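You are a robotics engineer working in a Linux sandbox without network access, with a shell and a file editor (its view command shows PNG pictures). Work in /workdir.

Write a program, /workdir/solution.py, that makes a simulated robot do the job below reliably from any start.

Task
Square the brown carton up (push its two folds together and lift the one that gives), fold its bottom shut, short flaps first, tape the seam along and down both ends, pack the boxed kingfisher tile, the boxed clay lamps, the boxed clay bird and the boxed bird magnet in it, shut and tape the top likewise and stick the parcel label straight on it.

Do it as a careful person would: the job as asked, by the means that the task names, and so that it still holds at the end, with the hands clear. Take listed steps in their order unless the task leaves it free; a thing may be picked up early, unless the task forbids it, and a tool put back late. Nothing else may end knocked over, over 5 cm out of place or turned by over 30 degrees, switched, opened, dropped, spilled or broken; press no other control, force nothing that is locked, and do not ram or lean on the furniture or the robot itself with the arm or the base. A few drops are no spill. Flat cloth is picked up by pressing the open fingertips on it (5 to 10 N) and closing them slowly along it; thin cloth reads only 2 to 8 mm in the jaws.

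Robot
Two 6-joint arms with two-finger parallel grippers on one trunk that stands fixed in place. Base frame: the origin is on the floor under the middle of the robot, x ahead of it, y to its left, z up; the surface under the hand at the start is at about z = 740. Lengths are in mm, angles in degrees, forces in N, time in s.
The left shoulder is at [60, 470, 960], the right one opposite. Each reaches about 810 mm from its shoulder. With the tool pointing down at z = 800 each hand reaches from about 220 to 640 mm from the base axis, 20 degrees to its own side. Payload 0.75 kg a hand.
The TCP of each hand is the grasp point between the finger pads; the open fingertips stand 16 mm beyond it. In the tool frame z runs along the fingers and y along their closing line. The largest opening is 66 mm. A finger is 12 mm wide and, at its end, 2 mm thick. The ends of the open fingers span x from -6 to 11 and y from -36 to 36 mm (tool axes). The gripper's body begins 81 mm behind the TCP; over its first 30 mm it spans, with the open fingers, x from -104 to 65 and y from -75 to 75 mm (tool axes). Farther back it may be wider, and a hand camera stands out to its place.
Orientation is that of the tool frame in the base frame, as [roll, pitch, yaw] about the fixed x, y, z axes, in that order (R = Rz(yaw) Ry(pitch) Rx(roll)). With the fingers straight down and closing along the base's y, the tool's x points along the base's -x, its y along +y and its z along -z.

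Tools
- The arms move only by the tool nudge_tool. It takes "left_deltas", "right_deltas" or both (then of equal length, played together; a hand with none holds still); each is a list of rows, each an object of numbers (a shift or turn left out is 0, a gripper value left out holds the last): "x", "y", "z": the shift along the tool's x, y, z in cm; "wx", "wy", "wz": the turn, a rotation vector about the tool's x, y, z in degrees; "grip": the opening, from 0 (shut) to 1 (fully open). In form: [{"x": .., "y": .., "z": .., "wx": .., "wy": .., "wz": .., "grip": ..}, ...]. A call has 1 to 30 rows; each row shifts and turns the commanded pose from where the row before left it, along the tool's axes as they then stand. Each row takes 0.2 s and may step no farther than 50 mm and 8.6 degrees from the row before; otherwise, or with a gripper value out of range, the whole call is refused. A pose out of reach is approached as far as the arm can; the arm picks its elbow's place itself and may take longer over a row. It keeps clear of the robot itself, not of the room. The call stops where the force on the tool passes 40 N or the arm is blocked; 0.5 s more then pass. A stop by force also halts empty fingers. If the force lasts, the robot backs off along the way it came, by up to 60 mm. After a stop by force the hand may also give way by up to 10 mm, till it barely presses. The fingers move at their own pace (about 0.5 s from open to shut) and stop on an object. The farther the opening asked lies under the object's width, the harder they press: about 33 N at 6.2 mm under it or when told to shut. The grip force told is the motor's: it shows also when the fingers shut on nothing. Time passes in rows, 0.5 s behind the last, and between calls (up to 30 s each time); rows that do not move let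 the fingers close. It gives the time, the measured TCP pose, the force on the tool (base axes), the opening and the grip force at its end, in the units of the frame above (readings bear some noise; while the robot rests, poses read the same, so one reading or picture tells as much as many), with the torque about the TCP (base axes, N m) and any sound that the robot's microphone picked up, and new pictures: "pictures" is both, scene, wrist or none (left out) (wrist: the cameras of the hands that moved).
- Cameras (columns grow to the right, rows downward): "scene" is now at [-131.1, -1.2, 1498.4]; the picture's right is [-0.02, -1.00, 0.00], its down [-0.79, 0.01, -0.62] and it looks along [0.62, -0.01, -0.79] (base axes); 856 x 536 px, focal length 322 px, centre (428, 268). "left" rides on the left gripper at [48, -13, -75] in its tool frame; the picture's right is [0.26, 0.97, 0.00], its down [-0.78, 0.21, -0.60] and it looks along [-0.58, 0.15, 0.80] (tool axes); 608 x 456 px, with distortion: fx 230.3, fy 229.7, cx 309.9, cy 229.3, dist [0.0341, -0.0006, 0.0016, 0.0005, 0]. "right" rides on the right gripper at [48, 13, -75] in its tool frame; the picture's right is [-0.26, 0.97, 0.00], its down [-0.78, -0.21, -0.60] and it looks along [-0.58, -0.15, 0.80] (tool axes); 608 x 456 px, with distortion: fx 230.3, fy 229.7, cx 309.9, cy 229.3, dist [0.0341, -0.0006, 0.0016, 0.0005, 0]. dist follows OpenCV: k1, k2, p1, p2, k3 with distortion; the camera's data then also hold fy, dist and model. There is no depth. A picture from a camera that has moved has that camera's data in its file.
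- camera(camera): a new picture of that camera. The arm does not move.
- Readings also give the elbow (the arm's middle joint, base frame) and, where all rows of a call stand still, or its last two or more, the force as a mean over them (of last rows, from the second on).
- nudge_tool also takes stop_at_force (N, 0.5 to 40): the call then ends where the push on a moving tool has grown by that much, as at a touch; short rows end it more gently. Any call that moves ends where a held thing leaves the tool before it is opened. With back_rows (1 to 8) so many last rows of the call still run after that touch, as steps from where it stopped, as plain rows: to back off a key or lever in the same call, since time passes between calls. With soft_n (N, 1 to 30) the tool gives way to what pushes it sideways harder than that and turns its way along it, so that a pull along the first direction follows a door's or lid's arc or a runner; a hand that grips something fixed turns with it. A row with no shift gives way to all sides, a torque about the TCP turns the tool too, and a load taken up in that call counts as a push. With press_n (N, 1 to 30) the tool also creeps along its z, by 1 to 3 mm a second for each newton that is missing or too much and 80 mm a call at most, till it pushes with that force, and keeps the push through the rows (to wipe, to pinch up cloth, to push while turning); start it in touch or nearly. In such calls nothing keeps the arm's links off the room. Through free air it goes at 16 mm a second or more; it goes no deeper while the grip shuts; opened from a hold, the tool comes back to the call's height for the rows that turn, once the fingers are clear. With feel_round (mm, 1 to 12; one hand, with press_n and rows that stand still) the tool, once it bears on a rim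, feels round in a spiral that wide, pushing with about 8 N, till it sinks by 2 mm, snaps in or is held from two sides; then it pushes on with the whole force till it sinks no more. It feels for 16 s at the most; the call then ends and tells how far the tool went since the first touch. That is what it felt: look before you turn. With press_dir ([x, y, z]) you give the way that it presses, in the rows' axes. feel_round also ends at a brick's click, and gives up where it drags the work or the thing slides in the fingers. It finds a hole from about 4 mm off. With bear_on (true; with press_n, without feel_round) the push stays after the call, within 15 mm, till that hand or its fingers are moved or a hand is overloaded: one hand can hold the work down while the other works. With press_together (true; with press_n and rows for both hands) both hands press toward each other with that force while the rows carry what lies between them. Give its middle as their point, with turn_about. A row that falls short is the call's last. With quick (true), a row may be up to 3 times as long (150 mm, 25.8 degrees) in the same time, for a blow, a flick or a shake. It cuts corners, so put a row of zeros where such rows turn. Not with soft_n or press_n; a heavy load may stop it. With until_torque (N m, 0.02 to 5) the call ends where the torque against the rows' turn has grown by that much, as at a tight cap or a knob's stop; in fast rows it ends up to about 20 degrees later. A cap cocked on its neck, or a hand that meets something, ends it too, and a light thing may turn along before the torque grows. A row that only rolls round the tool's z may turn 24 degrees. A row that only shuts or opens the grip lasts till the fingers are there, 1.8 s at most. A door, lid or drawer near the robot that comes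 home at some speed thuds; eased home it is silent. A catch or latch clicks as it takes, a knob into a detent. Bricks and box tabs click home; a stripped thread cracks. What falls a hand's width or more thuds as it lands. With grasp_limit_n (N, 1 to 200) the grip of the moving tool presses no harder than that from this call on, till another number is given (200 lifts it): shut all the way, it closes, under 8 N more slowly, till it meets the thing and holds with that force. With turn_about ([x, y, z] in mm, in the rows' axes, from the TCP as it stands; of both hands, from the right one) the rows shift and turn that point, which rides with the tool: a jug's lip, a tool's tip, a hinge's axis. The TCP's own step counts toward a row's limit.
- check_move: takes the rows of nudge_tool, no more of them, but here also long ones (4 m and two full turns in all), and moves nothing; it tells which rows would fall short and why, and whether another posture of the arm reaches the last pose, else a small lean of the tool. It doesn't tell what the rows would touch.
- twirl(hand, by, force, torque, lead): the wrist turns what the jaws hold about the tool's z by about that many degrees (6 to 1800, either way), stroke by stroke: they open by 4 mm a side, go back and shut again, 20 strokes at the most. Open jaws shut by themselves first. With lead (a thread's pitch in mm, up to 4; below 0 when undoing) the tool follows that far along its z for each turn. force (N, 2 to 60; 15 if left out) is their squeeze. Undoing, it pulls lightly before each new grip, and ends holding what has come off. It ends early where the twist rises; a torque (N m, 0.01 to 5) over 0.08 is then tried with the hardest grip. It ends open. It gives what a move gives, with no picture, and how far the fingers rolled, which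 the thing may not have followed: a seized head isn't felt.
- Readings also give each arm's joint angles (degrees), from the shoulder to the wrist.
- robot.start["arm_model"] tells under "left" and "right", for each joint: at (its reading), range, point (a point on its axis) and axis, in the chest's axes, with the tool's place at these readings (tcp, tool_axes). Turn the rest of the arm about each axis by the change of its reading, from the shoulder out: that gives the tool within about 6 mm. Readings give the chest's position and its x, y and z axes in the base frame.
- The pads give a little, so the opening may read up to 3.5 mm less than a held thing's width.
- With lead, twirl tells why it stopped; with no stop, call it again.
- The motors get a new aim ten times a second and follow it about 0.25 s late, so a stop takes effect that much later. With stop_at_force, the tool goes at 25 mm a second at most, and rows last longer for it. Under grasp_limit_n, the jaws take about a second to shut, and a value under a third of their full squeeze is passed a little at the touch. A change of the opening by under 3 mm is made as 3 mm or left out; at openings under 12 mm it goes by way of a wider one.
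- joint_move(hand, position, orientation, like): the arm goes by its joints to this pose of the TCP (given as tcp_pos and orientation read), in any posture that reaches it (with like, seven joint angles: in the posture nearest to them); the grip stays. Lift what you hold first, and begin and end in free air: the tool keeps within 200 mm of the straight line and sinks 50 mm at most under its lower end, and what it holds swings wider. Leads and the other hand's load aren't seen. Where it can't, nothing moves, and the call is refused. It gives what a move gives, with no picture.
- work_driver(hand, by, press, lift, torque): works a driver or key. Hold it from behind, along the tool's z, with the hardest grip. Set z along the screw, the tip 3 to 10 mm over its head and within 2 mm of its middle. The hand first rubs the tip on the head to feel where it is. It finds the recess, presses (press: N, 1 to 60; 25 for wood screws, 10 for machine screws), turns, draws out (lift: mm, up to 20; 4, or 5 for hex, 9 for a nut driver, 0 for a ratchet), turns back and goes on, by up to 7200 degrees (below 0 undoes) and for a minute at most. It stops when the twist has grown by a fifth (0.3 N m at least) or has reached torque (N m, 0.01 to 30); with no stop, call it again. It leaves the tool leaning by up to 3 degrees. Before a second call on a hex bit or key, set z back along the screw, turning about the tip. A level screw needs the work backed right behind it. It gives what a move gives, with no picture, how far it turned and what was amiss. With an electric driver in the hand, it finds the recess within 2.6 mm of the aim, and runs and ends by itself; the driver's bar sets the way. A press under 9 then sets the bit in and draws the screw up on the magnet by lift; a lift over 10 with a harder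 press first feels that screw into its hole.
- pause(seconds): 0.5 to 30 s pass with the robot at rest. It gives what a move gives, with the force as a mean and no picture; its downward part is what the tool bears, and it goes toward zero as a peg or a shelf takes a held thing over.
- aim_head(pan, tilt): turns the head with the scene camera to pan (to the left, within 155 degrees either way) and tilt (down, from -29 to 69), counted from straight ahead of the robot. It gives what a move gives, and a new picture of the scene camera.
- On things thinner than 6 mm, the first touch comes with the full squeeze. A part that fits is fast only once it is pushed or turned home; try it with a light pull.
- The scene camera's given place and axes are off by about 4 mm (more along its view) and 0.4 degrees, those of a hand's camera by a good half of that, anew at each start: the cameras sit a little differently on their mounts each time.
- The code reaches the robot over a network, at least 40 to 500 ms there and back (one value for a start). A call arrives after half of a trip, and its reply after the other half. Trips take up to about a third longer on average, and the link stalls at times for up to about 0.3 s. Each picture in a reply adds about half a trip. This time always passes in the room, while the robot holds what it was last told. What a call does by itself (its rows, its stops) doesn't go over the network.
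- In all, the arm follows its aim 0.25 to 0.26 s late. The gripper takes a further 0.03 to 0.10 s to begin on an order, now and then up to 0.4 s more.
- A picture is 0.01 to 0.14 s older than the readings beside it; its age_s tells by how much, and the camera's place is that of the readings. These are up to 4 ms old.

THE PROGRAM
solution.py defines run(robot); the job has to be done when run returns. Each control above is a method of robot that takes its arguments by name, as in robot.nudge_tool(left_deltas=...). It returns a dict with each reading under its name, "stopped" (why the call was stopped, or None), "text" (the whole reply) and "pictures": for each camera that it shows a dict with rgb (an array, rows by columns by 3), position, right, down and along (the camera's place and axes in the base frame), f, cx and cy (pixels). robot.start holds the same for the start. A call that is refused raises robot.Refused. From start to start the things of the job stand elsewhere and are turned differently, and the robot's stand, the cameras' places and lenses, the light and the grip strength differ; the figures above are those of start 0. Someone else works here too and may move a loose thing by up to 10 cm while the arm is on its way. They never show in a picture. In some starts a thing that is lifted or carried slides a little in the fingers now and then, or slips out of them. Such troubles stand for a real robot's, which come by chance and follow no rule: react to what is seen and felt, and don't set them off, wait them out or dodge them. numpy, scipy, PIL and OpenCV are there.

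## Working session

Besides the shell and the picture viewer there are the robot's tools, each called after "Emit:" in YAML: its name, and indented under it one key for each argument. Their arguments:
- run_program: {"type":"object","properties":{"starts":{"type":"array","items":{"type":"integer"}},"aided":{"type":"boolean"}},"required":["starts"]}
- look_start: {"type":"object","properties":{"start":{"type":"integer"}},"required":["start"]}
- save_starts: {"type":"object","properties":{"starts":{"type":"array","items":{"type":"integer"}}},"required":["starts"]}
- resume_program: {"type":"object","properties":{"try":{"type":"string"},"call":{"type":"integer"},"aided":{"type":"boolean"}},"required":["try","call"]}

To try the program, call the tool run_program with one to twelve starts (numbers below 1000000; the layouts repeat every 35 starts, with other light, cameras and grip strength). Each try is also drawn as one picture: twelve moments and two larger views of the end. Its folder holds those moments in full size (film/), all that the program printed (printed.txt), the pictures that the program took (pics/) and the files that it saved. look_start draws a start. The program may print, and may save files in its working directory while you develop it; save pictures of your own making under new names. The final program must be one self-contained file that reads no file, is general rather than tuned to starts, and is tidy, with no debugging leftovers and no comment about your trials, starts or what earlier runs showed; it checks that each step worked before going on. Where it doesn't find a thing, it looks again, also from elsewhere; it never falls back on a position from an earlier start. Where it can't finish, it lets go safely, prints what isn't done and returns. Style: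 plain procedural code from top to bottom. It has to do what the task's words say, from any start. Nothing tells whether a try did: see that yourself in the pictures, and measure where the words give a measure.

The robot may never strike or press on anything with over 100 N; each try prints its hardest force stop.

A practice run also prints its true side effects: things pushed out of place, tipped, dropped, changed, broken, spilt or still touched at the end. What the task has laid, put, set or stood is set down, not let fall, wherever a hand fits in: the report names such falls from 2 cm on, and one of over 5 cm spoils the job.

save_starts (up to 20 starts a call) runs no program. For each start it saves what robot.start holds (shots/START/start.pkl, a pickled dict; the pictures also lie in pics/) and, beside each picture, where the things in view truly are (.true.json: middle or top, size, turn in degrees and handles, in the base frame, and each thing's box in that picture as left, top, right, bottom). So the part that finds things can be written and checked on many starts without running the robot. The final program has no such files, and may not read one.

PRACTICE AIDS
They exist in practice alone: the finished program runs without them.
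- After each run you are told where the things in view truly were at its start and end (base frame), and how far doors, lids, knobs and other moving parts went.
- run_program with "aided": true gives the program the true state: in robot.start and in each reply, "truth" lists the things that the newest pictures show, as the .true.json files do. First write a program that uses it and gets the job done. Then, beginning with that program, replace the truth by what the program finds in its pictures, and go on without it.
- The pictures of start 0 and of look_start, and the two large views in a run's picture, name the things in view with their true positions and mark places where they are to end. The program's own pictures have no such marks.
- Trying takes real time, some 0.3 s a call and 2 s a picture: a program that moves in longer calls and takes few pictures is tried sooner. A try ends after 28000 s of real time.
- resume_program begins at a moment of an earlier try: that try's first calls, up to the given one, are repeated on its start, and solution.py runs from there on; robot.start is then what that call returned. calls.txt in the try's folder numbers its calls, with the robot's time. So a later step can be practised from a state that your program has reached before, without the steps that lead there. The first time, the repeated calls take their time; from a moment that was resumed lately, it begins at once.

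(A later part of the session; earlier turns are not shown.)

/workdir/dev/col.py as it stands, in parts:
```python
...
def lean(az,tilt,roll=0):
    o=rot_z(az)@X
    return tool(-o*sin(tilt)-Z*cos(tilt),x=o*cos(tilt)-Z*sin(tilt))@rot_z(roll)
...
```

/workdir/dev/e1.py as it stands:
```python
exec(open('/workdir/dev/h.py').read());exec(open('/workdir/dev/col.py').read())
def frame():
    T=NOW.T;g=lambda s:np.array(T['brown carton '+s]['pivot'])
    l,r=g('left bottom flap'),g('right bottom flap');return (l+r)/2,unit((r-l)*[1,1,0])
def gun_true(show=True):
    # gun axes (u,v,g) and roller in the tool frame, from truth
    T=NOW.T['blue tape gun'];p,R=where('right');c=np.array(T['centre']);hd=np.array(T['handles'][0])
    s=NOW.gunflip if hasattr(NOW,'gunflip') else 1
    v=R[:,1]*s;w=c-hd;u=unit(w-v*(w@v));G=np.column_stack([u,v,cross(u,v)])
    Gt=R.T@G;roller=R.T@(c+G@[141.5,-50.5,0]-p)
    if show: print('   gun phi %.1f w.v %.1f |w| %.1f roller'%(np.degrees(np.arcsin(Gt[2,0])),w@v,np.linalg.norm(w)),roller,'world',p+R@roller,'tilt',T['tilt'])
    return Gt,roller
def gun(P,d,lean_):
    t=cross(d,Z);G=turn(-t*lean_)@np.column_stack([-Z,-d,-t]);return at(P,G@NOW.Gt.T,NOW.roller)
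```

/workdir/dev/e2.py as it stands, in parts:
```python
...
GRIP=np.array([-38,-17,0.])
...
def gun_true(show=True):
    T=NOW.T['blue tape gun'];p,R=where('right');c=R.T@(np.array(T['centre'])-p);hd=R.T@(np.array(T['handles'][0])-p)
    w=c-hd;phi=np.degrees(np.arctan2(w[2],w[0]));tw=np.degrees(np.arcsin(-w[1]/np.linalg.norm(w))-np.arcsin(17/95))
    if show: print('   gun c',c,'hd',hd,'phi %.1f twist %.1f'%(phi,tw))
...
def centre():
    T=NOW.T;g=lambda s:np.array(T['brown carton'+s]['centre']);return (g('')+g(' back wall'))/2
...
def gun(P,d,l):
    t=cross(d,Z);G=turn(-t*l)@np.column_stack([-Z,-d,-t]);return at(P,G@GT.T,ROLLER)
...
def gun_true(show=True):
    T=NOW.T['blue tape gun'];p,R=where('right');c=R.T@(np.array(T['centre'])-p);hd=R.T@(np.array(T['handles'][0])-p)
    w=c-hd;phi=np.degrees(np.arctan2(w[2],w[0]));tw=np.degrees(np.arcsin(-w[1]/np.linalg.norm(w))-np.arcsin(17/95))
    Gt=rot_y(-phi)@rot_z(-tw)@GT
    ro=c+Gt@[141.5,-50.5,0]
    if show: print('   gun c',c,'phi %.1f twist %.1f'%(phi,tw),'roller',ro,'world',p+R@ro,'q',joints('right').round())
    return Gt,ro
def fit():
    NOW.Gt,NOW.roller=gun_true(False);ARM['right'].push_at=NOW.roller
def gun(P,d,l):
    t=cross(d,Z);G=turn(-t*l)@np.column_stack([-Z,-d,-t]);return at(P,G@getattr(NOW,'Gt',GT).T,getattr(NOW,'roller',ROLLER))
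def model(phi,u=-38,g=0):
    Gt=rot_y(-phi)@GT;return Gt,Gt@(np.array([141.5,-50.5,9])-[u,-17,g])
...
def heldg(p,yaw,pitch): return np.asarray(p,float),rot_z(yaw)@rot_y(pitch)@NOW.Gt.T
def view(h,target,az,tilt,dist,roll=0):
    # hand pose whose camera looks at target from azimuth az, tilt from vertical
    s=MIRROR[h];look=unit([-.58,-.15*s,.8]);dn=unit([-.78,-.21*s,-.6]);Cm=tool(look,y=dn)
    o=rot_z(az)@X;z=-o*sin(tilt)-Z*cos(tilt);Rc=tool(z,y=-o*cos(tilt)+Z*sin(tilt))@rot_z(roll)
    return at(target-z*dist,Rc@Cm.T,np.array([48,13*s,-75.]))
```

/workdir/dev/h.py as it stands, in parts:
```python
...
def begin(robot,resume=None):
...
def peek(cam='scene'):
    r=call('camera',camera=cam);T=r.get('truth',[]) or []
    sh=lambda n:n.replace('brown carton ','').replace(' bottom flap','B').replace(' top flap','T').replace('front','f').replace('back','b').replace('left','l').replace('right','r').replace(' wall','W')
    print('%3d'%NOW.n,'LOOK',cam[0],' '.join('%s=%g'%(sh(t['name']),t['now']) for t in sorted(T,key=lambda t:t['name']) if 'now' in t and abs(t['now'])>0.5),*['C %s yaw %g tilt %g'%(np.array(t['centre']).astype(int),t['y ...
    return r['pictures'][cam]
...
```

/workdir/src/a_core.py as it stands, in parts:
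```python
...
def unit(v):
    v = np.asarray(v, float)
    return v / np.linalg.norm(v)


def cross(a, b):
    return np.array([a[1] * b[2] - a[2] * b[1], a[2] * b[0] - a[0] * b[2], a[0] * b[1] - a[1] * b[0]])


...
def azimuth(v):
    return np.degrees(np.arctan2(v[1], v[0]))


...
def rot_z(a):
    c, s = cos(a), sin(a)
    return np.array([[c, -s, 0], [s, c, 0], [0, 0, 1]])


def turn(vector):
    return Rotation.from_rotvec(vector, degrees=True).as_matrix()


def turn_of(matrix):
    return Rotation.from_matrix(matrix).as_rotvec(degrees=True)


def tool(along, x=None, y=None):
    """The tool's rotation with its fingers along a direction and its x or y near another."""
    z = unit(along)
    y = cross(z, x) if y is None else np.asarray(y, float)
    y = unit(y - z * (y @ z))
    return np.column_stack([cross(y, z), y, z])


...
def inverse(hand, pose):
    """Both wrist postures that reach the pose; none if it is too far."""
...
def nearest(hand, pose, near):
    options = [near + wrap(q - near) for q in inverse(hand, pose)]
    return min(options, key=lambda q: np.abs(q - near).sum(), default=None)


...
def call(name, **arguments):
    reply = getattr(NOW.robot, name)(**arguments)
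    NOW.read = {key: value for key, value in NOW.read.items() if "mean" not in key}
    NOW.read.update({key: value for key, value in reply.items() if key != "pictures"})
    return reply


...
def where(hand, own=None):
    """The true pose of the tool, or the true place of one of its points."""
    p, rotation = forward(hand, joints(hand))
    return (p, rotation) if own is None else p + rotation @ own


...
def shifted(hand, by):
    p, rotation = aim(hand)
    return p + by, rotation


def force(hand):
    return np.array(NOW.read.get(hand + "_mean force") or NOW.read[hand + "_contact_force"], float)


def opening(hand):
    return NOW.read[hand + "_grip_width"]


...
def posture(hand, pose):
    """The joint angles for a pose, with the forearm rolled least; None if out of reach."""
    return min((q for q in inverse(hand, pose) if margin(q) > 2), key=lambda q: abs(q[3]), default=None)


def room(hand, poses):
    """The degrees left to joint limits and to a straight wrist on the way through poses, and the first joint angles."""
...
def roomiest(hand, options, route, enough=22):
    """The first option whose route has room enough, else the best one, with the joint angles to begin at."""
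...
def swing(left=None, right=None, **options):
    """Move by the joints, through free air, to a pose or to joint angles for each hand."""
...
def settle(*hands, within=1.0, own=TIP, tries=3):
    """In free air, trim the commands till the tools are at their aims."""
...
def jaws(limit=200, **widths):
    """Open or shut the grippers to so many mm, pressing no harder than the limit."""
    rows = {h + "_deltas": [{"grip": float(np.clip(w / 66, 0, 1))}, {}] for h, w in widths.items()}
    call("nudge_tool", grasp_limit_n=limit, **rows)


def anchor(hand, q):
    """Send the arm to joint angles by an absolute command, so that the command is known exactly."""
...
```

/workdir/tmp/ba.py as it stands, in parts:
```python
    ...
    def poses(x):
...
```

```bash
cd /workdir && cat > tmp/feas5.py <<'E'
exec(open('/workdir/dev/e2.py').read())
for h in HANDS: ARM[h]=SimpleNamespace(offset=np.zeros(6))
def quick(poses,h='right',why=False):
    best=(-99,'');P=[]
    for a,b in zip(poses,poses[1:]):
        w=turn_of(a[1].T@b[1])
        for s in np.linspace(0,1,4)[:-1]: P.append((a[0]+(b[0]-a[0])*s,a[1]@turn(w*s)))
    P.append(poses[-1])
    for q in inverse(h,P[0]):
        m=(99,'')
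        for i,p in enumerate(P):
            q=nearest(h,p,q)
            if q is None: m=(-99,'far%d'%(i//3));break
            v=np.r_[np.minimum(q-JOINT_LOW,JOINT_HIGH-q),abs(q[4]),q[2]-35];k=v.argmin();m=min(m,(v[k],'%s@%d'%('123456sE'[k],i//3)))
        best=max(best,m)
    return best if why else best[0]
def route(C,az,l1,l2,l3=48):
    d=rot_z(az)@X;e=-d
    return [gun(C+e*135-Z*45,d,l1),gun(C+e*119-Z*45,d,l1),gun(C+e*119+Z*0,d,l1),gun(C+e*100+Z*12,d,l2),gun(C+Z*12,d,l2),gun(C-e*105+Z*12,d,l2),gun(C-e*119,d,l3),gun(C-e*119-Z*45,d,l3),gun(C-e*135-Z*45,d,25),gun(C-e*150+Z*20,d,15)]
if __name__=='__main__':
  AZ=range(110,185,10)
  for phi in(49,35,20,5):
    NOW.Gt,NOW.roller=model(phi);print('phi',phi,list(AZ))
    for l1 in(-45,-25,-5):
      for top in(919,848):
        out=[]
        for xy in((385,66),(335,66),(335,-35),(385,-130)):
            row=[quick(route(np.r_[xy,top],az,l1,-12),why=True) for az in AZ]
            k=int(np.argmax([r[0] for r in row]));out.append('%s az%d %3d %-5s n%d'%(xy,AZ[k],row[k][0],row[k][1],sum(r[0]>5 for r in row)))
        print(l1,top,' | '.join(out))
E
python3 tmp/feas5.py
```

```text
phi 49 [110, 120, 130, 140, 150, 160, 170, 180]
-45 919 (385, 66) az110 -99 far5  n0 | (335, 66) az110 -99 far5  n0 | (335, -35) az150   7 E@2   n1 | (385, -130) az140  20 E@0   n2
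-45 848 (385, 66) az110 -99 far5  n0 | (335, 66) az110 -99 far5  n0 | (335, -35) az150  14 E@0   n2 | (385, -130) az130  29 2@7   n2
-25 919 (385, 66) az110 -99 far5  n0 | (335, 66) az110 -99 far5  n0 | (335, -35) az150  22 E@2   n1 | (385, -130) az140  33 E@2   n3
-25 848 (385, 66) az110 -99 far5  n0 | (335, 66) az110 -99 far5  n0 | (335, -35) az150  32 2@7   n3 | (385, -130) az140  34 s@5   n3
-5 919 (385, 66) az110 -99 far5  n0 | (335, 66) az110 -99 far5  n0 | (335, -35) az150  27 E@6   n2 | (385, -130) az140  41 E@6   n4
-5 848 (385, 66) az110 -99 far5  n0 | (335, 66) az160   1 E@3   n0 | (335, -35) az150  32 2@7   n4 | (385, -130) az140  34 s@5   n5
phi 35 [110, 120, 130, 140, 150, 160, 170, 180]
-45 919 (385, 66) az110 -99 far5  n0 | (335, 66) az150   0 E@6   n0 | (335, -35) az150  26 s@5   n2 | (385, -130) az140  26 s@5   n4
-45 848 (385, 66) az110 -99 far5  n0 | (335, 66) az150  12 E@6   n1 | (335, -35) az150  14 s@5   n2 | (385, -130) az140  14 s@5   n4
-25 919 (385, 66) az150   1 E@2   n0 | (335, 66) az150   0 E@6   n0 | (335, -35) az150  26 s@5   n3 | (385, -130) az140  26 s@5   n5
-25 848 (385, 66) az150  15 E@6   n1 | (335, 66) az150  12 E@6   n2 | (335, -35) az150  14 s@5   n3 | (385, -130) az140  14 s@5   n5
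-5 919 (385, 66) az150   3 E@6   n0 | (335, 66) az160  12 E@3   n1 | (335, -35) az150  26 s@5   n4 | (385, -130) az140  26 s@5   n6
-5 848 (385, 66) az150  15 E@6   n2 | (335, 66) az160  19 s@5   n2 | (335, -35) az150  14 s@5   n4 | (385, -130) az140  14 s@5   n6
phi 20 [110, 120, 130, 140, 150, 160, 170, 180]
-45 919 (385, 66) az150   9 s@5   n1 | (335, 66) az150   6 s@4   n1 | (335, -35) az150   4 s@5   n0 | (385, -130) az140   5 s@5   n2
-45 848 (385, 66) az150   4 s@5   n0 | (335, 66) az150   6 s@5   n2 | (335, -35) az160  15 s@5   n4 | (385, -130) az150  17 s@5   n6
-25 919 (385, 66) az150   9 s@5   n1 | (335, 66) az160   8 s@5   n2 | (335, -35) az170   4 s@9   n0 | (385, -130) az170   6 E@0   n3
-25 848 (385, 66) az150   4 s@5   n0 | (335, 66) az160  10 s@5   n2 | (335, -35) az160  15 s@5   n5 | (385, -130) az150  17 s@5   n7
-5 919 (385, 66) az150   9 s@5   n2 | (335, 66) az160   8 s@5   n3 | (335, -35) az180  10 s@8   n1 | (385, -130) az180  14 E@3   n4
-5 848 (385, 66) az160   6 s@5   n1 | (335, 66) az160  10 s@5   n3 | (335, -35) az180  16 s@9   n6 | (385, -130) az180  19 3@7   n8
phi 5 [110, 120, 130, 140, 150, 160, 170, 180]
-45 919 (385, 66) az140  16 s@4   n2 | (335, 66) az140  19 s@3   n3 | (335, -35) az130  24 s@3   n6 | (385, -130) az110  25 s@3   n6
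-45 848 (385, 66) az140  16 2@7   n2 | (335, 66) az150  21 2@0   n3 | (335, -35) az140  33 2@7   n6 | (385, -130) az130  36 2@0   n6
-25 919 (385, 66) az140  16 s@4   n3 | (335, 66) az160  19 s@5   n4 | (335, -35) az130  24 s@3   n7 | (385, -130) az110  25 s@3   n7
-25 848 (385, 66) az150  24 2@0   n3 | (335, 66) az150  26 2@7   n4 | (335, -35) az150  37 s@5   n7 | (385, -130) az140  40 s@5   n7
-5 919 (385, 66) az140  16 s@4   n4 | (335, 66) az160  19 s@5   n4 | (335, -35) az180  29 s@9   n7 | (385, -130) az170  28 3@7   n8
-5 848 (385, 66) az150  26 2@7   n4 | (335, 66) az160  29 s@9   n5 | (335, -35) az150  37 s@5   n7 | (385, -130) az140  40 s@5   n8
```

```bash
cd /workdir && cat > tmp/feas6.py <<'E'
exec(open('/workdir/tmp/feas5.py').read().split("if __name__")[0])
AZ=range(90,175,10)
for phi in(8,0,-8,-16):
    NOW.Gt,NOW.roller=model(phi);print('phi',phi,list(AZ))
    for l1 in(-30,):
      for top in(919,848):
        for xy in((385,66),(335,66),(335,-35),(385,-35),(385,-130)):
            row=[quick(route(np.r_[xy,top],az,l1,-12),why=True) for az in AZ]
            print(l1,top,'%10s'%(xy,),' '.join('%3d %-4s'%r if r[0]>-99 else '  .     ' for r in row))
NOW.Gt,NOW.roller=model(0)
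R=route(np.r_[385,30,919],140,-30,-12)
for q in inverse('right',R[0]):
    print()
    for p in R:
        q=nearest('right',p,q);print(q.round())
E
python3 tmp/feas6.py
```

```text
phi 8 [90, 100, 110, 120, 130, 140, 150, 160, 170]
-30 919  (385, 66)   .        .        .        .        .       11 s@4   11 s@5    8 E@0    .     
-30 919  (335, 66)   .        .        .        .        .       14 s@3   13 s@4   15 s@5   -1 E@0 
-30 919 (335, -35)   .        .        .       15 E@6   19 s@3   18 s@4   18 s@5   19 s@9   15 s@9 
-30 919 (385, -35)   .        .        .       14 E@6   18 s@3   17 s@4   18 s@5   15 s@9   -3 E@0 
-30 919 (385, -130)   .       12 E@6   20 s@3   20 s@3   19 s@4   19 s@5   20 s@9   15 s@9   15 E@0 
-30 848  (385, 66)   .        .        .        .        .       15 2@7   22 2@0    9 2@0    .     
-30 848  (335, 66)   .        .        .        .        .       15 2@7   25 s@4   19 2@0    2 E@0 
-30 848 (335, -35)   .        .        .       14 2@7   24 2@7   32 s@4   32 s@5   27 2@0   17 2@0 
-30 848 (385, -35)   .        .        .       14 2@7   24 2@7   30 s@4   28 2@0   18 2@0    1 E@0 
-30 848 (385, -130)   .       13 2@7   23 2@7   31 2@7   35 s@4   35 s@5   31 2@0   22 2@0   12 2@0 
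phi 0 [90, 100, 110, 120, 130, 140, 150, 160, 170]
-30 919  (385, 66)   .        .        .        .       -7 E@6   23 2@7   23 s@4   16 E@0    .     
-30 919  (335, 66)   .        .        .        .       -6 E@6   23 2@7   26 s@4   24 s@9    9 E@0 
-30 919 (335, -35)   .        .       -2 E@6   23 2@7   32 s@3   32 s@4   31 s@5   29 s@9   24 2@0 
-30 919 (385, -35)   .        .       -6 E@6   23 2@7   31 s@3   30 s@4   30 s@9   25 2@0    9 E@0 
-30 919 (385, -130)  -1 E@6   22 2@7   32 2@7   33 s@3   33 s@4   33 s@5   30 s@9   29 s@9   20 2@0 
-30 848  (385, 66)   .        .        .        .        1 E@6   16 2@7   21 2@0    9 2@0    .     
-30 848  (335, 66)   .        .        .        .        1 E@6   16 2@7   26 2@7   19 2@0    6 2@0 
-30 848 (335, -35)   .        .        4 2@7   16 2@7   25 2@7   32 2@7   33 2@0   26 2@0   17 2@0 
-30 848 (385, -35)   .        .        1 E@6   16 2@7   25 2@7   32 2@7   27 2@0   18 2@0    6 2@0 
-30 848 (385, -130)   4 2@7   16 2@7   24 2@7   31 2@7   38 2@7   36 2@0   30 2@0   22 2@0   13 2@0 
phi -8 [90, 100, 110, 120, 130, 140, 150, 160, 170]
-30 919  (385, 66)   .        .        .        .        7 E@6   24 2@7   27 2@0   16 2@0    .     
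-30 919  (335, 66)   .        .        .        .        8 E@6   24 2@7   33 2@7   25 2@0   13 2@0 
-30 919 (335, -35)   .        .       13 E@6   25 2@7   33 2@7   41 2@7   40 2@0   33 2@0   24 2@0 
-30 919 (385, -35)   .        .       10 E@6   24 2@7   33 2@7   40 2@7   34 2@0   25 2@0   14 2@0 
-30 919 (385, -130)  14 E@6   24 3@0   32 3@1   39 5@0   40 5@0   40 5@1   37 2@0   29 2@0   20 2@0 
-30 848  (385, 66)   .        .        .        .        5 2@7   16 2@7   19 2@0    8 2@0    .     
-30 848  (335, 66)   .        .        .        .        6 2@7   17 2@7   25 2@7   17 2@0    6 2@0 
-30 848 (335, -35)   .        .        8 2@7   17 2@7   25 2@7   31 2@7   31 2@0   24 2@0   16 2@0 
-30 848 (385, -35)   .        .        6 2@7   17 2@7   25 2@7   31 2@7   25 2@0   17 2@0    6 2@0 
-30 848 (385, -130)   8 2@7   13 5@0   19 5@1   25 5@1   30 5@1   33 5@1   28 2@0   21 2@0   13 2@0 
phi -16 [90, 100, 110, 120, 130, 140, 150, 160, 170]
-30 919  (385, 66)   .        .        .        .       13 2@7   23 2@7   25 2@0   15 2@0  -19 E@0 
-30 919  (335, 66)   .        .        .        .       14 2@7   24 2@7   31 2@0   23 2@0   13 2@0 
-30 919 (335, -35)   .       -3 E@6   17 2@7   26 2@7   32 5@1   36 5@1   38 2@0   31 2@0   23 2@0 
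-30 919 (385, -35)   .      -14 E@6   16 2@7   25 2@7   33 2@7   38 2@0   32 2@0   24 2@0   14 2@0 
-30 919 (385, -130)  13 5@1   18 5@1   24 5@1   28 5@1   31 5@1   33 5@1   34 5@1   28 2@0   20 2@0 
-30 848  (385, 66)   .        .        .        .        6 2@7   15 2@7   16 2@0    6 2@0    .     
-30 848  (335, 66)   .        .        .        .        7 2@7   16 2@7   22 2@0   15 2@0    4 2@0 
-30 848 (335, -35)   .       -2 2@7    8 5@0   13 5@0   20 5@1   25 5@1   27 2@0   22 2@0   14 2@0 
-30 848 (385, -35)   .      -10 E@7    8 2@7   17 2@7   24 2@7   28 2@0   22 2@0   15 2@0    5 2@0 
-30 848 (385, -130)   0 5@0    2 5@0    8 5@1   15 5@1   20 5@1   24 5@8   20 5@7   15 5@7   11 5@7 

[  26.   30.   97.  143.   43. -121.]
[  28.   29.   99.  146.   43. -124.]
[  28.   24.   97.  141.   37. -117.]
[  36.   17.   99.  151.   29. -142.]
[  50.   15.  102.  181.   27. -169.]
[  65.   17.   99.  212.   29. -196.]
[  87.   35.   75.  245.   42. -286.]
[  87.   39.   78.  239.   45. -278.]
[  82.   31.   86.  234.   41. -252.]
[  81.   25.   82.  244.   34. -254.]

[ 26.  30.  97. -37. -43.  59.]
[ 28.  29.  99. -34. -43.  56.]
[ 28.  24.  97. -39. -37.  63.]
[ 36.  17.  99. -29. -29.  38.]
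[ 50.  15. 102.   1. -27.  11.]
[ 65.  17.  99.  32. -29. -16.]
[  87.   35.   75.   65.  -42. -106.]
[ 87.  39.  78.  59. -45. -98.]
[ 82.  31.  86.  54. -41. -72.]
[ 81.  25.  82.  64. -34. -74.]
```

```bash
cd /workdir && cat >> dev/e2.py <<'E'
def back(h,C,o,half,b=0,out=0,tau=25):
    s=MIRROR[h];return at(C+o*(half+out),turn(o*b)@lean(azimuth(o),tau,90*s),np.array([0,2*s,16.]))
def clasp_move(C,az0,goal,az1,half=106.75,lift=8,F=9):
    # right hand on the side az, left opposite
    S=(0,.33,.66,.99,1);E=lambda s:rot_z(az0+(az1-az0)*s)@X
    def route(h,b):
        m=MIRROR[h];o0,o1=E(0)*m,E(1)*m
        return [back(h,C+Z*70,o0,half,b,50),back(h,C,o0,half,b,12),back(h,C,o0,half,b)]+[back(h,C+(goal-C)*s+Z*lift*(s<1),E(s)*m,half,b) for s in S]+[back(h,goal,o1,half,b,15),back(h,goal+Z*100,o1,half,b,50)]
    R,Q={},{}
    for h in HANDS:
        ARM[h].push_at=np.array([0,2*MIRROR[h],16.])
        b,Q[h]=roomiest(h,(0,15,-15,30,-30,45,-45),lambda b:route(h,b),25);R[h]=route(h,b);print(h,b,room(h,R[h]))
    swing(Q['left'],Q['right'],grip={'left':0,'right':0});L,R=R['left'],R['right']
    go(L[1],R[1]);go(L[2],R[2],speed=40,push={'left':E(0)*F,'right':-E(0)*F})
    go(L[3:8],R[3:8],speed=60,push={'left':E(1)*F,'right':-E(1)*F})
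    go(L[8],R[8],push={'left':0*Z,'right':0*Z},speed=60);go(L[9],R[9])
def gshow(tag=''):
    peek();Gt,ro=gun_true(False);p,R=where('right');C,e=NOW.C,NOW.e;d=-e;t=cross(d,Z);r=p+R@ro-C-Z*1.75;u=R@Gt[:,0];F=force('right')
    print('    %s s %.1f h %.1f lat %.1f lean %.1f side %.1f phi %.1f tw %.1f  F d,t,z %.1f %.1f %.1f g %.1f'%(tag,r@d,r[2],r@t,np.degrees(np.arcsin(-u@d)),np.degrees(np.arcsin(u@t)),np.degrees(np.arctan2(Gt[2,0],Gt[0,0])),np.degrees(np.arcsin(Gt[1,0])),F@d,F@t,F[2],opening('right')))
E
cat > solution.py <<'E'
exec(open('/workdir/dev/e2.py').read())
def run(robot):
    begin(robot,('036_start1',131));VERB[0]=False
    peek();C,e=frame();C=C-Z*43
    go(*[shifted(h,Z*30+e*MIRROR[h]*60) for h in HANDS],grip={'left':0,'right':0})
    clasp_move(C,azimuth(e),np.array([360,0,C[2]]),-35);peek();print(centre())
    ck('yawed')
    C,e=frame();C=C+4*Z;NOW.C,NOW.e=C,e;d=-e
    NOW.Gt,NOW.roller=model(47,-38,0)
    g,R=heldg(np.array([427,-245,772.])+rot_z(-2)@GRIP,-2,0)
    RL=lean(azimuth(d),35,0);L=C+d*55
    ARM['right'].push_at=np.zeros(3);ARM['left'].push_at=TIP
    go(right=shifted('right',-Y*100+Z*30))
    q=[q for q in inverse('right',(g+Z*110-X*15,R)) if q[4]>0][0];print(q)
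    swing(at(L+Z*85,RL,TIP),q,grip={'right':42,'left':66})
    go(at(L+Z*55,RL,TIP),(g+Z*50-X*10,R))
    go(at(L+Z*25,RL,TIP),(g,R),speed=40)
    go(at(L+Z*2,RL,TIP),speed=30,push={'left':-Z*15});peek()
    settle('right',own=np.zeros(3),within=1.5)
    jaws(right=0);gun_true()
    ARM['right'].load=3.8;ARM['right'].load_at=NOW.Gt@[53,10,9.];ARM['right'].push_at=NOW.roller
    go(right=shifted('right',Z*70),speed=50)
    go(right=shifted('right',Z*70),speed=100);peek();gun_true();fit()
    ck('lifted')
    p=aim('right')[0]
    go(right=[heldg(p+Z*90,-10,40),heldg([400,-250,1060],-80,50),heldg([440,-230,1090],-148,75)],speed=150);peek();gun_true();peek('right')
    ck('turned')
    o=unit([380,240,0]);P=(np.array([440,-230,1090.]),tool(o*cos(12)+Z*sin(12),x=-Z))
    q=[q for q in inverse('right',P) if q[4]<0][0];print(q)
    anchor('right',q);peek();gun_true();peek('right')
    for F in(20,12,8):
        jaws(right=0,limit=F);call('pause',seconds=2);peek();gun_true()
    jaws(right=0);peek();gun_true();fit();peek('right');peek('left')
    ARM['right'].load_at=NOW.Gt@[53,10,9.]
    ck('hung')
E
```

```text
(no output)
```

Emit:
resume_program:
  try: "runs/036_start1"
  call: 131
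  aided: true

```text
start 1: the program crashed; ended at 290 s after 23 calls; force stops 0; side effects: sh gun is still touched; sh carton back bottom is still touched; sh carton front bottom is still touched; picture: runs/057_start1/film.png
truly, at the start (base frame, mm): brown carton middle [426.0, 110.0, 742.0], turned -88.0 degrees; boxed kingfisher tile middle [507.0, 516.0, 765.0], turned 157.0 degrees; brown carton inside top [382.0, 109.0, 818.0], turned -88.0 degrees; boxed clay lamps middle [310.0, 370.0, 767.0], turned 96.0 degrees; boxed clay bird middle [347.0, 485.0, 770.0], turned -3.0 degrees; boxed bird magnet middle [396.0, 339.0, 763.0], turned 55.0 degrees; parcel label middle [429.0, -378.0, 827.0], turned -92.0 degrees; brown carton back bottom flap middle [343.0, -43.0, 751.0], turned to 0.0 degrees (shut 90.0, open 0.0); brown carton back wall middle [432.0, -40.0, 751.0], turned to 178.0 degrees (shut 90.0, open 0.0); brown carton front bottom flap middle [338.0, 107.0, 742.0], turned to 0.0 degrees (shut 90.0, open 0.0); brown carton left bottom flap middle [340.0, 137.0, 748.0], turned to 0.0 degrees (shut 90.0, open 0.0); brown carton left wall middle [425.0, 140.0, 748.0], turned to 2.0 degrees (shut 90.0, open 0.0); brown carton back top flap middle [521.0, -36.0, 751.0], turned to 0.0 degrees (shut 90.0, open 0.0); brown carton front top flap middle [515.0, 114.0, 742.0], turned to 0.0 degrees (shut 90.0, open 0.0); brown carton left top flap middle [510.0, 144.0, 748.0], turned to 0.0 degrees (shut 90.0, open 0.0); order ware board middle [430.0, 384.0, 746.0], turned -88.0 degrees
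truly, at the end (base frame, mm): brown carton middle [315.0, -57.0, 866.0], turned -35.0 degrees; boxed kingfisher tile middle [507.0, 516.0, 765.0], turned 157.0 degrees; brown carton inside top [359.0, 6.0, 911.0], turned -35.0 degrees; boxed clay lamps middle [310.0, 370.0, 767.0], turned 96.0 degrees; boxed clay bird middle [347.0, 486.0, 770.0], turned -3.0 degrees; boxed bird magnet middle [396.0, 339.0, 763.0], turned 55.0 degrees; parcel label middle [429.0, -378.0, 827.0], turned -92.0 degrees; brown carton left bottom flap middle [304.0, 44.0, 913.0], turned to 90.0 degrees (shut 90.0, open 0.0); blue tape gun middle [429.0, -254.0, 1050.0], turned -150.0 degrees; brown carton front bottom flap middle [337.0, -26.0, 917.0], turned to 90.3 degrees (shut 90.0, open 0.0); brown carton back bottom flap middle [383.0, 36.0, 917.0], turned to 90.3 degrees (shut 90.0, open 0.0); brown carton left wall middle [273.0, 67.0, 866.0], turned to 89.3 degrees (shut 90.0, open 0.0); brown carton back wall middle [405.0, 68.0, 866.0], turned to 90.7 degrees (shut 90.0, open 0.0); brown carton right bottom flap middle [416.0, -34.0, 913.0], turned to 90.0 degrees (shut 90.0, open 0.0); brown carton left top flap middle [273.0, 67.0, 782.0], turned to -0.0 degrees (shut 90.0, open 0.0); brown carton right wall middle [448.0, -56.0, 866.0], turned to 89.3 degrees (shut 90.0, open 0.0)
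truly, parts that move: brown carton back bottom flap turns from 90 (shut) to 0 (open) degrees: 0 at the start, -1.5 to 90.3 on the way, 90.3 at the end; brown carton back wall turns from 90 (shut) to 0 (open) degrees: 178 at the start, 49.5 to 178 on the way, 90.7 at the end; brown carton front bottom flap turns from 90 (shut) to 0 (open) degrees: 0 at the start, -1.5 to 90.3 on the way, 90.3 at the end; brown carton left bottom flap turns from 90 (shut) to 0 (open) degrees: 0 at the start, -1.8 to 140.6 on the way, 90 at the end; brown carton left wall turns from 90 (shut) to 0 (open) degrees: 2 at the start, 2 to 130.5 on the way, 89.3 at the end; brown carton back top flap turns from 90 (shut) to 0 (open) degrees: 0 at the start, -1.4 to 1.5 on the way, -0.8 at the end; brown carton front top flap turns from 90 (shut) to 0 (open) degrees: 0 at the start, -0.3 to 10.3 on the way, 0.1 at the end; brown carton left top flap turns from 90 (shut) to 0 (open) degrees: 0 at the start, 0 to 0 on the way, -0 at the end
132 LOOK s bB=46.7 bT=-0.8 bW=91.3 fB=48.1 fT=2 lB=87.9 lW=88.7 rB=87.8 C [307   7 866] yaw -80 tilt 90
left 0 (np.float64(30.011759797075577), array([ 36.5,   2.4, 111.8,  22.4,  49.3,  34.8]))
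right 15 (np.float64(20.260597000496226), array([ 36.2,  11.6, 100.7,  22.9,  45.8,   9.5]))
140 LOOK s bB=46.2 bW=90.6 fB=47.6 lB=87.2 lW=89.4 rB=87.1 C [315 -57 866] yaw -35 tilt 90
[360.   5. 866.]
== CK 140 yawed t 263.1
[ 52.    5.1 136.6 -81.7  36.7 -57.1]
146 LOOK s bB=90.3 bW=90.6 fB=90.3 lB=90 lW=89.4 rB=90 C [315 -57 866] yaw -35 tilt 90
147 jaws {'right': (21.8, 32.6)}
   gun c [ 32.5 -17.4  21.5] phi 47.2 twist 0.7 roller [129.1  31.4 125.7] world [ 568.4 -298.6  781.1] q [  49.   29.  135. -113.   39.  -21.]
150 LOOK s bB=90.3 bW=90.6 fB=90.3 lB=90 lW=89.4 rB=90 C [315 -57 866] yaw -35 tilt 90
   gun c [ 31.7 -18.   22.8] phi 49.8 twist 0.7 roller [123.4  30.9 131.3] world [ 568.2 -299.6  910.9] q [ 49.   2. 133. -74.  36. -70.]
== CK 150 lifted t 282.5
152 LOOK s bB=90.3 bW=90.7 fB=90.3 lB=90 lW=89.3 rB=90 C [315 -57 866] yaw -35 tilt 90
   gun c [ 35.  -15.6  23.3] phi 50.1 twist 0.1 roller [125.8  34.7 132. ] world [ 370.7 -229.8  913.6] q [32.  1. 87.  0. 67.  1.]
153 LOOK r bB=90.3 bW=90.7 fB=90.3 lB=90 lW=89.3 rB=90 rW=89.3 C [315 -57 866] yaw -35 tilt 90
== CK 153 turned t 289.4
[ 32.3  -2.9 138.5   0.  -57.6   0. ]
Traceback (most recent call last):
  File "solution.py", line 30, in run
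    anchor('right',q);peek();gun_true();peek('right')
    ~~~~~~^^^^^^^^^^^
  File "/workdir/src/a_core.py", line 359, in anchor
    reply = call("joint_move", hand=hand, position=arm.command[0].tolist(), orientation=angles.tolist(),
  File "<string>", line 11, in call
  File "/workdir/src/a_core.py", line 156, in call
    reply = getattr(NOW.robot, name)(**arguments)
Refused: it found no way there; nothing moved
```

```bash
cd /workdir && cat > solution.py <<'E'
exec(open('/workdir/dev/e2.py').read())
def run(robot):
    begin(robot,('057_start1',153));VERB[0]=False
    o=unit([430,250,0]);P=lambda a:(np.array([490,-220,1110.]),tool(o*cos(a)+Z*sin(a),x=-Z))
    up=lambda a:[q for q in inverse('right',P(a)) if abs(q[3])<90][0]
    A=np.arange(-70,15,1.);q5=np.array([up(a)[4] for a in A]);a1,a2=np.interp([-12,12],-q5,A);print(a1,a2,up(a1),up(a2),up(12))
    go(right=P(a1),speed=100);peek();gun_true()
    try: anchor('right',up(a2))
    except robot.Refused as x:
        print('refused',x);return
    peek();gun_true()
    print(go(right=P(12),spin=25));peek();gun_true()
    for F in(20,12,8):
        jaws(right=0,limit=F);call('pause',seconds=2);peek();gun_true()
    jaws(right=0);peek();gun_true();fit();peek('right');peek('left')
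    ARM['right'].load_at=NOW.Gt@[53,10,9.]
    ck('hung')
E
```

```text
(no output)
```

Emit:
resume_program:
  try: "runs/057_start1"
  call: 153
  aided: true

```text
start 1: the program ran to its end; ended at 310 s after 19 calls; force stops 0; side effects: sh gun is still touched; sh carton back bottom is still touched; sh carton front bottom is still touched; picture: runs/058_start1/film.png
truly, at the start (base frame, mm): brown carton middle [426.0, 110.0, 742.0], turned -88.0 degrees; boxed kingfisher tile middle [507.0, 516.0, 765.0], turned 157.0 degrees; brown carton inside top [382.0, 109.0, 818.0], turned -88.0 degrees; boxed clay lamps middle [310.0, 370.0, 767.0], turned 96.0 degrees; boxed clay bird middle [347.0, 485.0, 770.0], turned -3.0 degrees; boxed bird magnet middle [396.0, 339.0, 763.0], turned 55.0 degrees; parcel label middle [429.0, -378.0, 827.0], turned -92.0 degrees; brown carton back bottom flap middle [343.0, -43.0, 751.0], turned to 0.0 degrees (shut 90.0, open 0.0); brown carton back wall middle [432.0, -40.0, 751.0], turned to 178.0 degrees (shut 90.0, open 0.0); brown carton front bottom flap middle [338.0, 107.0, 742.0], turned to 0.0 degrees (shut 90.0, open 0.0); brown carton left bottom flap middle [340.0, 137.0, 748.0], turned to 0.0 degrees (shut 90.0, open 0.0); brown carton left wall middle [425.0, 140.0, 748.0], turned to 2.0 degrees (shut 90.0, open 0.0); brown carton back top flap middle [521.0, -36.0, 751.0], turned to 0.0 degrees (shut 90.0, open 0.0); brown carton front top flap middle [515.0, 114.0, 742.0], turned to 0.0 degrees (shut 90.0, open 0.0); brown carton left top flap middle [510.0, 144.0, 748.0], turned to 0.0 degrees (shut 90.0, open 0.0); order ware board middle [430.0, 384.0, 746.0], turned -88.0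 degrees
truly, at the end (base frame, mm): brown carton middle [315.0, -57.0, 866.0], turned -35.0 degrees; brown carton inside top [359.0, 6.0, 911.0], turned -35.0 degrees; boxed clay lamps middle [310.0, 370.0, 767.0], turned 96.0 degrees; boxed clay bird middle [347.0, 486.0, 770.0], turned -3.0 degrees; boxed bird magnet middle [396.0, 339.0, 763.0], turned 55.0 degrees; parcel label middle [429.0, -378.0, 827.0], turned -92.0 degrees; brown carton left bottom flap middle [304.0, 44.0, 913.0], turned to 90.0 degrees (shut 90.0, open 0.0); blue tape gun middle [503.0, -232.0, 1071.0], turned 31.0 degrees; brown carton front bottom flap middle [337.0, -26.0, 917.0], turned to 90.3 degrees (shut 90.0, open 0.0); brown carton back bottom flap middle [383.0, 36.0, 917.0], turned to 90.3 degrees (shut 90.0, open 0.0); brown carton left wall middle [273.0, 67.0, 866.0], turned to 89.3 degrees (shut 90.0, open 0.0); brown carton back wall middle [405.0, 68.0, 866.0], turned to 90.7 degrees (shut 90.0, open 0.0); brown carton right bottom flap middle [416.0, -34.0, 913.0], turned to 90.0 degrees (shut 90.0, open 0.0); brown carton left top flap middle [273.0, 67.0, 782.0], turned to -0.0 degrees (shut 90.0, open 0.0); brown carton right wall middle [448.0, -56.0, 866.0], turned to 89.3 degrees (shut 90.0, open 0.0); brown carton front top flap middle [315.0, -57.0, 778.0], turned to 0.1 degrees (shut 90.0, open 0.0)
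truly, parts that move: brown carton back bottom flap turns from 90 (shut) to 0 (open) degrees: 0 at the start, 0 to 90.3 on the way, 90.3 at the end; brown carton back wall turns from 90 (shut) to 0 (open) degrees: 178 at the start, 90.5 to 178 on the way, 90.7 at the end; brown carton front bottom flap turns from 90 (shut) to 0 (open) degrees: 0 at the start, 0 to 90.3 on the way, 90.3 at the end; brown carton left bottom flap turns from 90 (shut) to 0 (open) degrees: 0 at the start, 0 to 90 on the way, 90 at the end; brown carton left wall turns from 90 (shut) to 0 (open) degrees: 2 at the start, 2 to 89.5 on the way, 89.3 at the end; brown carton back top flap turns from 90 (shut) to 0 (open) degrees: 0 at the start, -0.8 to 0 on the way, -0.8 at the end; brown carton front top flap turns from 90 (shut) to 0 (open) degrees: 0 at the start, 0 to 2 on the way, 0.1 at the end; brown carton left top flap turns from 90 (shut) to 0 (open) degrees: 0 at the start, 0 to 0 on the way, -0 at the end
-25.356672193683767 -10.939262014815874 [ 30.2  -6.5 109.9   0.   12.   -0. ] [ 30.2  -6.5 119.5   0.  -12.    0. ] [ 30.2   1.9 127.3   0.  -51.1   0. ]
155 LOOK s bB=90.3 bW=90.7 fB=90.3 lB=90 lW=89.3 rB=90 rW=89.3 C [315 -57 866] yaw -35 tilt 90
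   gun c [ 33.  -16.2  22.7] phi 50.2 twist 0.3 roller [123.7  33.4 131.7] world [ 527.8 -158.   934.5] q [ 30.  -6. 110.  -0.  12.   0.]
157 LOOK s bB=90.3 bW=90.7 fB=90.3 lB=90 lW=89.3 rB=90 rW=89.3 C [315 -57 866] yaw -35 tilt 90
   gun c [ 31.5 -15.8  23.1] phi 50.7 twist -0.0 roller [121.1  34.7 132.6] world [ 564.9 -137.5  959.2] q [ 30.  -6. 120.  -0. -12.   0.]
True
159 LOOK s bB=90.3 bW=90.7 fB=90.3 lB=90 lW=89.3 rB=90 rW=89.3 C [315 -57 866] yaw -35 tilt 90
   gun c [ 30.6 -16.1  23.6] phi 50.6 twist -0.1 roller [120.4  34.6 132.9] world [ 606.4 -113.4 1015.5] q [ 30.   2. 127.  -0. -51.   0.]
160 jaws {'right': (22.0, 19.7)}
162 LOOK s bB=90.3 bW=90.7 fB=90.3 lB=90 lW=89.3 rB=90 rW=89.3 C [315 -57 866] yaw -35 tilt 90
   gun c [ 33.8 -15.5  14. ] phi 33.6 twist -0.2 roller [151.5  35.6  92.1] world [ 577.1 -129.6  976.4] q [ 30.   2. 128.  -0. -51.   0.]
163 jaws {'right': (22.0, 13.0)}
165 LOOK s bB=90.3 bW=90.7 fB=90.3 lB=90 lW=89.3 rB=90 rW=89.3 C [315 -57 866] yaw -35 tilt 90
   gun c [ 35.1 -15.6   5.6] phi 19.0 twist 0.1 roller [168.9  34.7  51.8] world [ 545.9 -148.6  949.9] q [ 30.   2. 128.  -0. -51.   0.]
166 jaws {'right': (22.0, 6.8)}
168 LOOK s bB=90.3 bW=90.7 fB=90.3 lB=90 lW=89.3 rB=90 rW=89.3 C [315 -57 866] yaw -35 tilt 90
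   gun c [ 34.7 -16.1  -1.6] phi 6.1 twist 0.2 roller [175.6  34.   13.4] world [ 514.7 -167.6  934.8] q [ 30.   2. 128.  -0. -51.   0.]
169 jaws {'right': (21.8, 32.1)}
170 LOOK s bB=90.3 bW=90.7 fB=90.3 lB=90 lW=89.3 rB=90 rW=89.3 C [315 -57 866] yaw -35 tilt 90
   gun c [ 35.  -15.7  -1.4] phi 6.6 twist -0.0 roller [175.6  34.8  14.8] world [ 515.9 -166.1  936.6] q [ 30.   2. 128.  -0. -52.   0.]
171 LOOK r bB=90.3 bW=90.7 fB=90.3 lB=90 lW=89.3 rB=90 rW=89.3 C [315 -57 866] yaw -35 tilt 90
172 LOOK l bB=90.3 bW=90.7 fB=90.3 lB=90 lW=89.3 rB=90 rW=89.3 C [315 -57 866] yaw -35 tilt 90
== CK 172 hung t 309.0
```

```bash
cd /workdir && cat > solution.py <<'E'
exec(open('/workdir/dev/e2.py').read())
def run(robot):
    begin(robot,('058_start1',172));VERB[0]=False
    o=unit([430,250,0]);P=lambda a:(np.array([490,-220,1110.]),tool(o*cos(a)+Z*sin(a),x=-Z))
    jaws(right=0,limit=8);go(right=P(19),spin=15);call('pause',seconds=2);jaws(right=0);peek();gun_true();fit()
    ARM['right'].load_at=NOW.Gt@[53,10,9.]
    C,e=NOW.C,NOW.e;d=-e;T=C+Z*1.75;t=cross(d,Z)
    G=lambda s,h,l:gun(T+d*s+Z*h,d,l);W=118.75;l1=-30
    go(right=[G(-W-50,30,-15),G(-W-12,-48,l1)],speed=100);settle('right',own=NOW.roller);gshow('ready')
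    call('aim_head',pan=-8,tilt=48)
    ck('ready')
    for f in (4,9,13):
        go(right=G(-W,-48,l1),push={'right':d*f},speed=30,rest=3);gshow('push%d'%f)
    ck('wall')
    go(right=G(-W,-25,l1),push={'right':d*10+Z*2},speed=25);gshow('up')
    go(right=G(-W,-2,l1),push={'right':d*10+Z*2},speed=25);gshow('up')
    go(right=G(-W-2,0,l1),push={'right':d*0},speed=25);gshow('off')
    ck('up')
    go(right=[G(-W,16,l1),G(-100,20,-20)],speed=40);gshow()
    go(right=G(-100,12,-15),speed=40,push={'right':-Z*7});gshow()
    go(right=G(-5,12,-15),speed=40,push={'right':-Z*7+d*3});gshow('mid')
    ck('mid')
    RL=lean(azimuth(t)+35,40,-90);own=np.array([0,-2,16.]);L=T+t*55
    go(right=G(-5,12,-15),push={'right':-Z*5})
    go(left=shifted('left',Z*30+d*15),push={'left':0*Z},grip={'left':0})
    ARM['left'].push_at=own
    go(left=[at(L+Z*40+t*30+d*50,RL,own),at(L+Z*12,RL,own)])
    go(left=at(L,RL,own),push={'left':-Z*14},speed=40);gshow('left')
    go(right=G(100,12,-15),speed=40,push={'right':-Z*7+d*2});gshow('edge')
    ck('edge')
    go(right=G(100,18,-15),push={'right':0*Z},speed=40)
    go(right=[G(W,16,20),G(W+8,-5,48)],speed=60);gshow('round')
    ck('round')
    go(right=G(W,-5,48),push={'right':e*9},speed=30,rest=3);gshow('wall2')
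    go(right=G(W,-28,48),push={'right':e*9-Z*2},speed=25);gshow('down')
    go(right=G(W,-50,48),push={'right':e*9-Z*2},speed=25);gshow('down')
    ck('down')
    go(right=G(W+1,-50,48),push={'right':e*0},speed=25)
    for l in(38,28,20):
        go(right=G(W+1+max(0,24.5*cos(l)-10.5*sin(l)-12),-50,l),speed=25);gshow('cut')
    go(right=[G(W+40,-40,30),G(W+50,50,10),G(0,60,0)],speed=80);gshow()
    ck('done')
    go(left=shifted('left',Z*40+t*10),push={'left':0*Z},grip={'left':66});peek()
    go(right=P(0),speed=120)
    P=view('left',T+d*106.75-Z*25,azimuth(d),60,150,0)
    if posture('left',P) is not None: swing(left=P);peek('left')
    peek()
E
```

```text
(no output)
```

Emit:
resume_program:
  try: "runs/058_start1"
  call: 172
  aided: true

```text
start 1: the program ran to its end; ended at 392 s after 60 calls; force stops 0; side effects: sh gun is still touched; sh carton left is still touched; sh carton front bottom is still touched; picture: runs/059_start1/film.png
truly, at the start (base frame, mm): brown carton middle [426.0, 110.0, 742.0], turned -88.0 degrees; boxed kingfisher tile middle [507.0, 516.0, 765.0], turned 157.0 degrees; brown carton inside top [382.0, 109.0, 818.0], turned -88.0 degrees; boxed clay lamps middle [310.0, 370.0, 767.0], turned 96.0 degrees; boxed clay bird middle [347.0, 485.0, 770.0], turned -3.0 degrees; boxed bird magnet middle [396.0, 339.0, 763.0], turned 55.0 degrees; parcel label middle [429.0, -378.0, 827.0], turned -92.0 degrees; brown carton back bottom flap middle [343.0, -43.0, 751.0], turned to 0.0 degrees (shut 90.0, open 0.0); brown carton back wall middle [432.0, -40.0, 751.0], turned to 178.0 degrees (shut 90.0, open 0.0); brown carton front bottom flap middle [338.0, 107.0, 742.0], turned to 0.0 degrees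 (shut 90.0, open 0.0); brown carton left bottom flap middle [340.0, 137.0, 748.0], turned to 0.0 degrees (shut 90.0, open 0.0); brown carton left wall middle [425.0, 140.0, 748.0], turned to 2.0 degrees (shut 90.0, open 0.0); brown carton back top flap middle [521.0, -36.0, 751.0], turned to 0.0 degrees (shut 90.0, open 0.0); brown carton front top flap middle [515.0, 114.0, 742.0], turned to 0.0 degrees (shut 90.0, open 0.0); brown carton left top flap middle [510.0, 144.0, 748.0], turned to 0.0 degrees (shut 90.0, open 0.0); order ware board middle [430.0, 384.0, 746.0], turned -88.0 degrees
truly, at the end (base frame, mm): brown carton middle [271.0, -10.0, 877.0], turned -18.0 degrees; boxed kingfisher tile middle [507.0, 516.0, 765.0], turned 157.0 degrees; brown carton inside top [288.0, 65.0, 922.0], turned -18.0 degrees; boxed clay lamps middle [310.0, 370.0, 767.0], turned 96.0 degrees; boxed clay bird middle [347.0, 486.0, 770.0], turned -3.0 degrees; boxed bird magnet middle [396.0, 339.0, 763.0], turned 55.0 degrees; parcel label middle [429.0, -378.0, 827.0], turned -92.0 degrees; brown carton left bottom flap middle [224.0, 85.0, 915.0], turned to 90.0 degrees (shut 90.0, open 0.0); brown carton back bottom flap middle [301.0, 101.0, 929.0], turned to 90.3 degrees (shut 90.0, open 0.0); blue tape gun middle [494.0, -235.0, 1067.0], turned 48.0 degrees; brown carton front bottom flap middle [276.0, 28.0, 928.0], turned to 90.2 degrees (shut 90.0, open 0.0); brown carton left wall middle [194.0, 95.0, 864.0], turned to 89.3 degrees (shut 90.0, open 0.0); brown carton back wall middle [319.0, 136.0, 879.0], turned to 90.8 degrees (shut 90.0, open 0.0); brown carton right bottom flap middle [354.0, 44.0, 933.0], turned to 90.0 degrees (shut 90.0, open 0.0);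 brown carton left top flap middle [205.0, 92.0, 780.0], turned to -0.0 degrees (shut 90.0, open 0.0); brown carton front top flap middle [282.0, -13.0, 789.0], turned to -0.4 degrees (shut 90.0, open 0.0)
truly, parts that move: brown carton back bottom flap turns from 90 (shut) to 0 (open) degrees: 0 at the start, 0 to 90.3 on the way, 90.3 at the end; brown carton back wall turns from 90 (shut) to 0 (open) degrees: 178 at the start, 90.7 to 178 on the way, 90.8 at the end; brown carton front bottom flap turns from 90 (shut) to 0 (open) degrees: 0 at the start, 0 to 90.3 on the way, 90.2 at the end; brown carton left bottom flap turns from 90 (shut) to 0 (open) degrees: 0 at the start, 0 to 90 on the way, 90 at the end; brown carton left wall turns from 90 (shut) to 0 (open) degrees: 2 at the start, 2 to 89.3 on the way, 89.3 at the end; brown carton back top flap turns from 90 (shut) to 0 (open) degrees: 0 at the start, 0 to 0 on the way, 0 at the end; brown carton front top flap turns from 90 (shut) to 0 (open) degrees: 0 at the start, -0.4 to 0 on the way, -0.4 at the end; brown carton left top flap turns from 90 (shut) to 0 (open) degrees: 0 at the start, 0 to 0 on the way, -0 at the end
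K s bB=90.3 bW=90.7 fB=90.3 lB=90 lW=89.3 rB=90 rW=89.3 C [315 -57 866] yaw -35 tilt 90
    mid s 15.1 h 11.9 lat -1.4 lean -19.0 side -0.3 phi 3.0 tw 2.0  F d,t,z -2.2 4.7 0.9 g 22.0
== CK 201 mid t 343.9
206 LOOK s bB=90.3 bW=90.7 fB=90.3 lB=90 lW=89.3 rB=90 rW=89.3 C [314 -50 866] yaw -37 tilt 90
    left s 9.4 h 11.6 lat -3.6 lean -18.2 side -0.4 phi 2.9 tw 1.8  F d,t,z 0.9 3.7 -1.1 g 22.0
208 LOOK s bB=90.3 bW=90.8 fB=90.3 lB=90 lW=89.3 rB=90 rW=89.3 C [314 -51 866] yaw -37 tilt 90
    edge s 120.2 h 2.3 lat -7.8 lean -18.0 side -1.8 phi 2.9 tw 1.6  F d,t,z 0.5 -4.9 -2.3 g 22.0
== CK 208 edge t 355.6
211 LOOK s bB=90.3 bW=90.8 fB=90.3 lB=90 lW=89.2 rB=90 rW=89.2 C [313 -51 866] yaw -37 tilt 90
    round s 129.6 h -10.8 lat 2.8 lean 46.4 side 1.5 phi 4.6 tw 0.2  F d,t,z -3.9 -4.7 -3.8 g 21.8
== CK 211 round t 362.2
213 LOOK s bB=90.3 bW=90.8 fB=90.3 lB=90 lW=89.3 rB=90 rW=89.2 C [314 -51 866] yaw -37 tilt 90
    wall2 s 122.5 h -24.7 lat 2.7 lean 41.0 side -0.8 phi 3.2 tw 6.2  F d,t,z 6.6 4.4 -6.1 g 23.1
215 LOOK s bB=90.3 bW=90.8 fB=90.3 lB=90 lW=89.3 rB=90 rW=89.2 C [314 -51 866] yaw -37 tilt 90
    down s 123.8 h -30.5 lat 0.1 lean 41.2 side -1.2 phi 1.3 tw 7.2  F d,t,z 7.5 2.1 6.0 g 23.1
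217 LOOK s bB=90.3 bW=90.8 fB=90.3 lB=90 lW=89.3 rB=90 rW=89.2 C [314 -51 866] yaw -37 tilt 90
    down s 125.0 h -66.2 lat -1.1 lean 40.4 side -1.6 phi 1.9 tw 7.2  F d,t,z 6.0 -0.7 1.0 g 23.1
== CK 217 down t 368.5
220 LOOK s bB=90.3 bW=90.8 fB=90.3 lB=90 lW=89.2 rB=90 rW=89.2 C [314 -51 866] yaw -37 tilt 90
    cut s 139.6 h -66.8 lat -6.6 lean 31.4 side -1.7 phi 1.6 tw 6.4  F d,t,z 3.9 6.0 -6.9 g 23.1
222 LOOK s bB=90.3 bW=90.8 fB=90.3 lB=90 lW=89.2 rB=90 rW=89.2 C [314 -51 866] yaw -37 tilt 90
    cut s 146.9 h -61.9 lat -7.5 lean 21.2 side -1.6 phi 1.7 tw 5.9  F d,t,z 4.7 5.0 -5.6 g 23.1
224 LOOK s bB=90.3 bW=90.8 fB=90.3 lB=90 lW=89.2 rB=90 rW=89.2 C [314 -51 866] yaw -37 tilt 90
    cut s 154.3 h -55.9 lat -5.6 lean 12.9 side -0.9 phi 1.7 tw 6.0  F d,t,z 5.5 5.1 -4.0 g 22.9
226 LOOK s bB=90.3 bW=90.8 fB=90.2 lB=90 lW=89.2 rB=90 rW=89.2 C [314 -51 866] yaw -37 tilt 90
     s 7.2 h 50.2 lat -0.6 lean -1.6 side 0.2 phi 3.8 tw 1.1  F d,t,z 0.6 6.4 -4.8 g 22.0
== CK 226 done t 383.4
228 LOOK s bB=90.3 bW=90.8 fB=90.2 lB=90 lW=89.2 rB=90 rW=89.2 C [302 -42 866] yaw -37 tilt 90
231 LOOK l bB=90.3 bW=90.8 fB=90.2 lB=90 lW=89.3 rB=90 rW=89.2 C [271 -10 877] yaw -18 tilt 90
232 LOOK s bB=90.3 bW=90.8 fB=90.2 lB=90 lW=89.3 rB=90 rW=89.2 C [271 -10 877] yaw -18 tilt 90
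```

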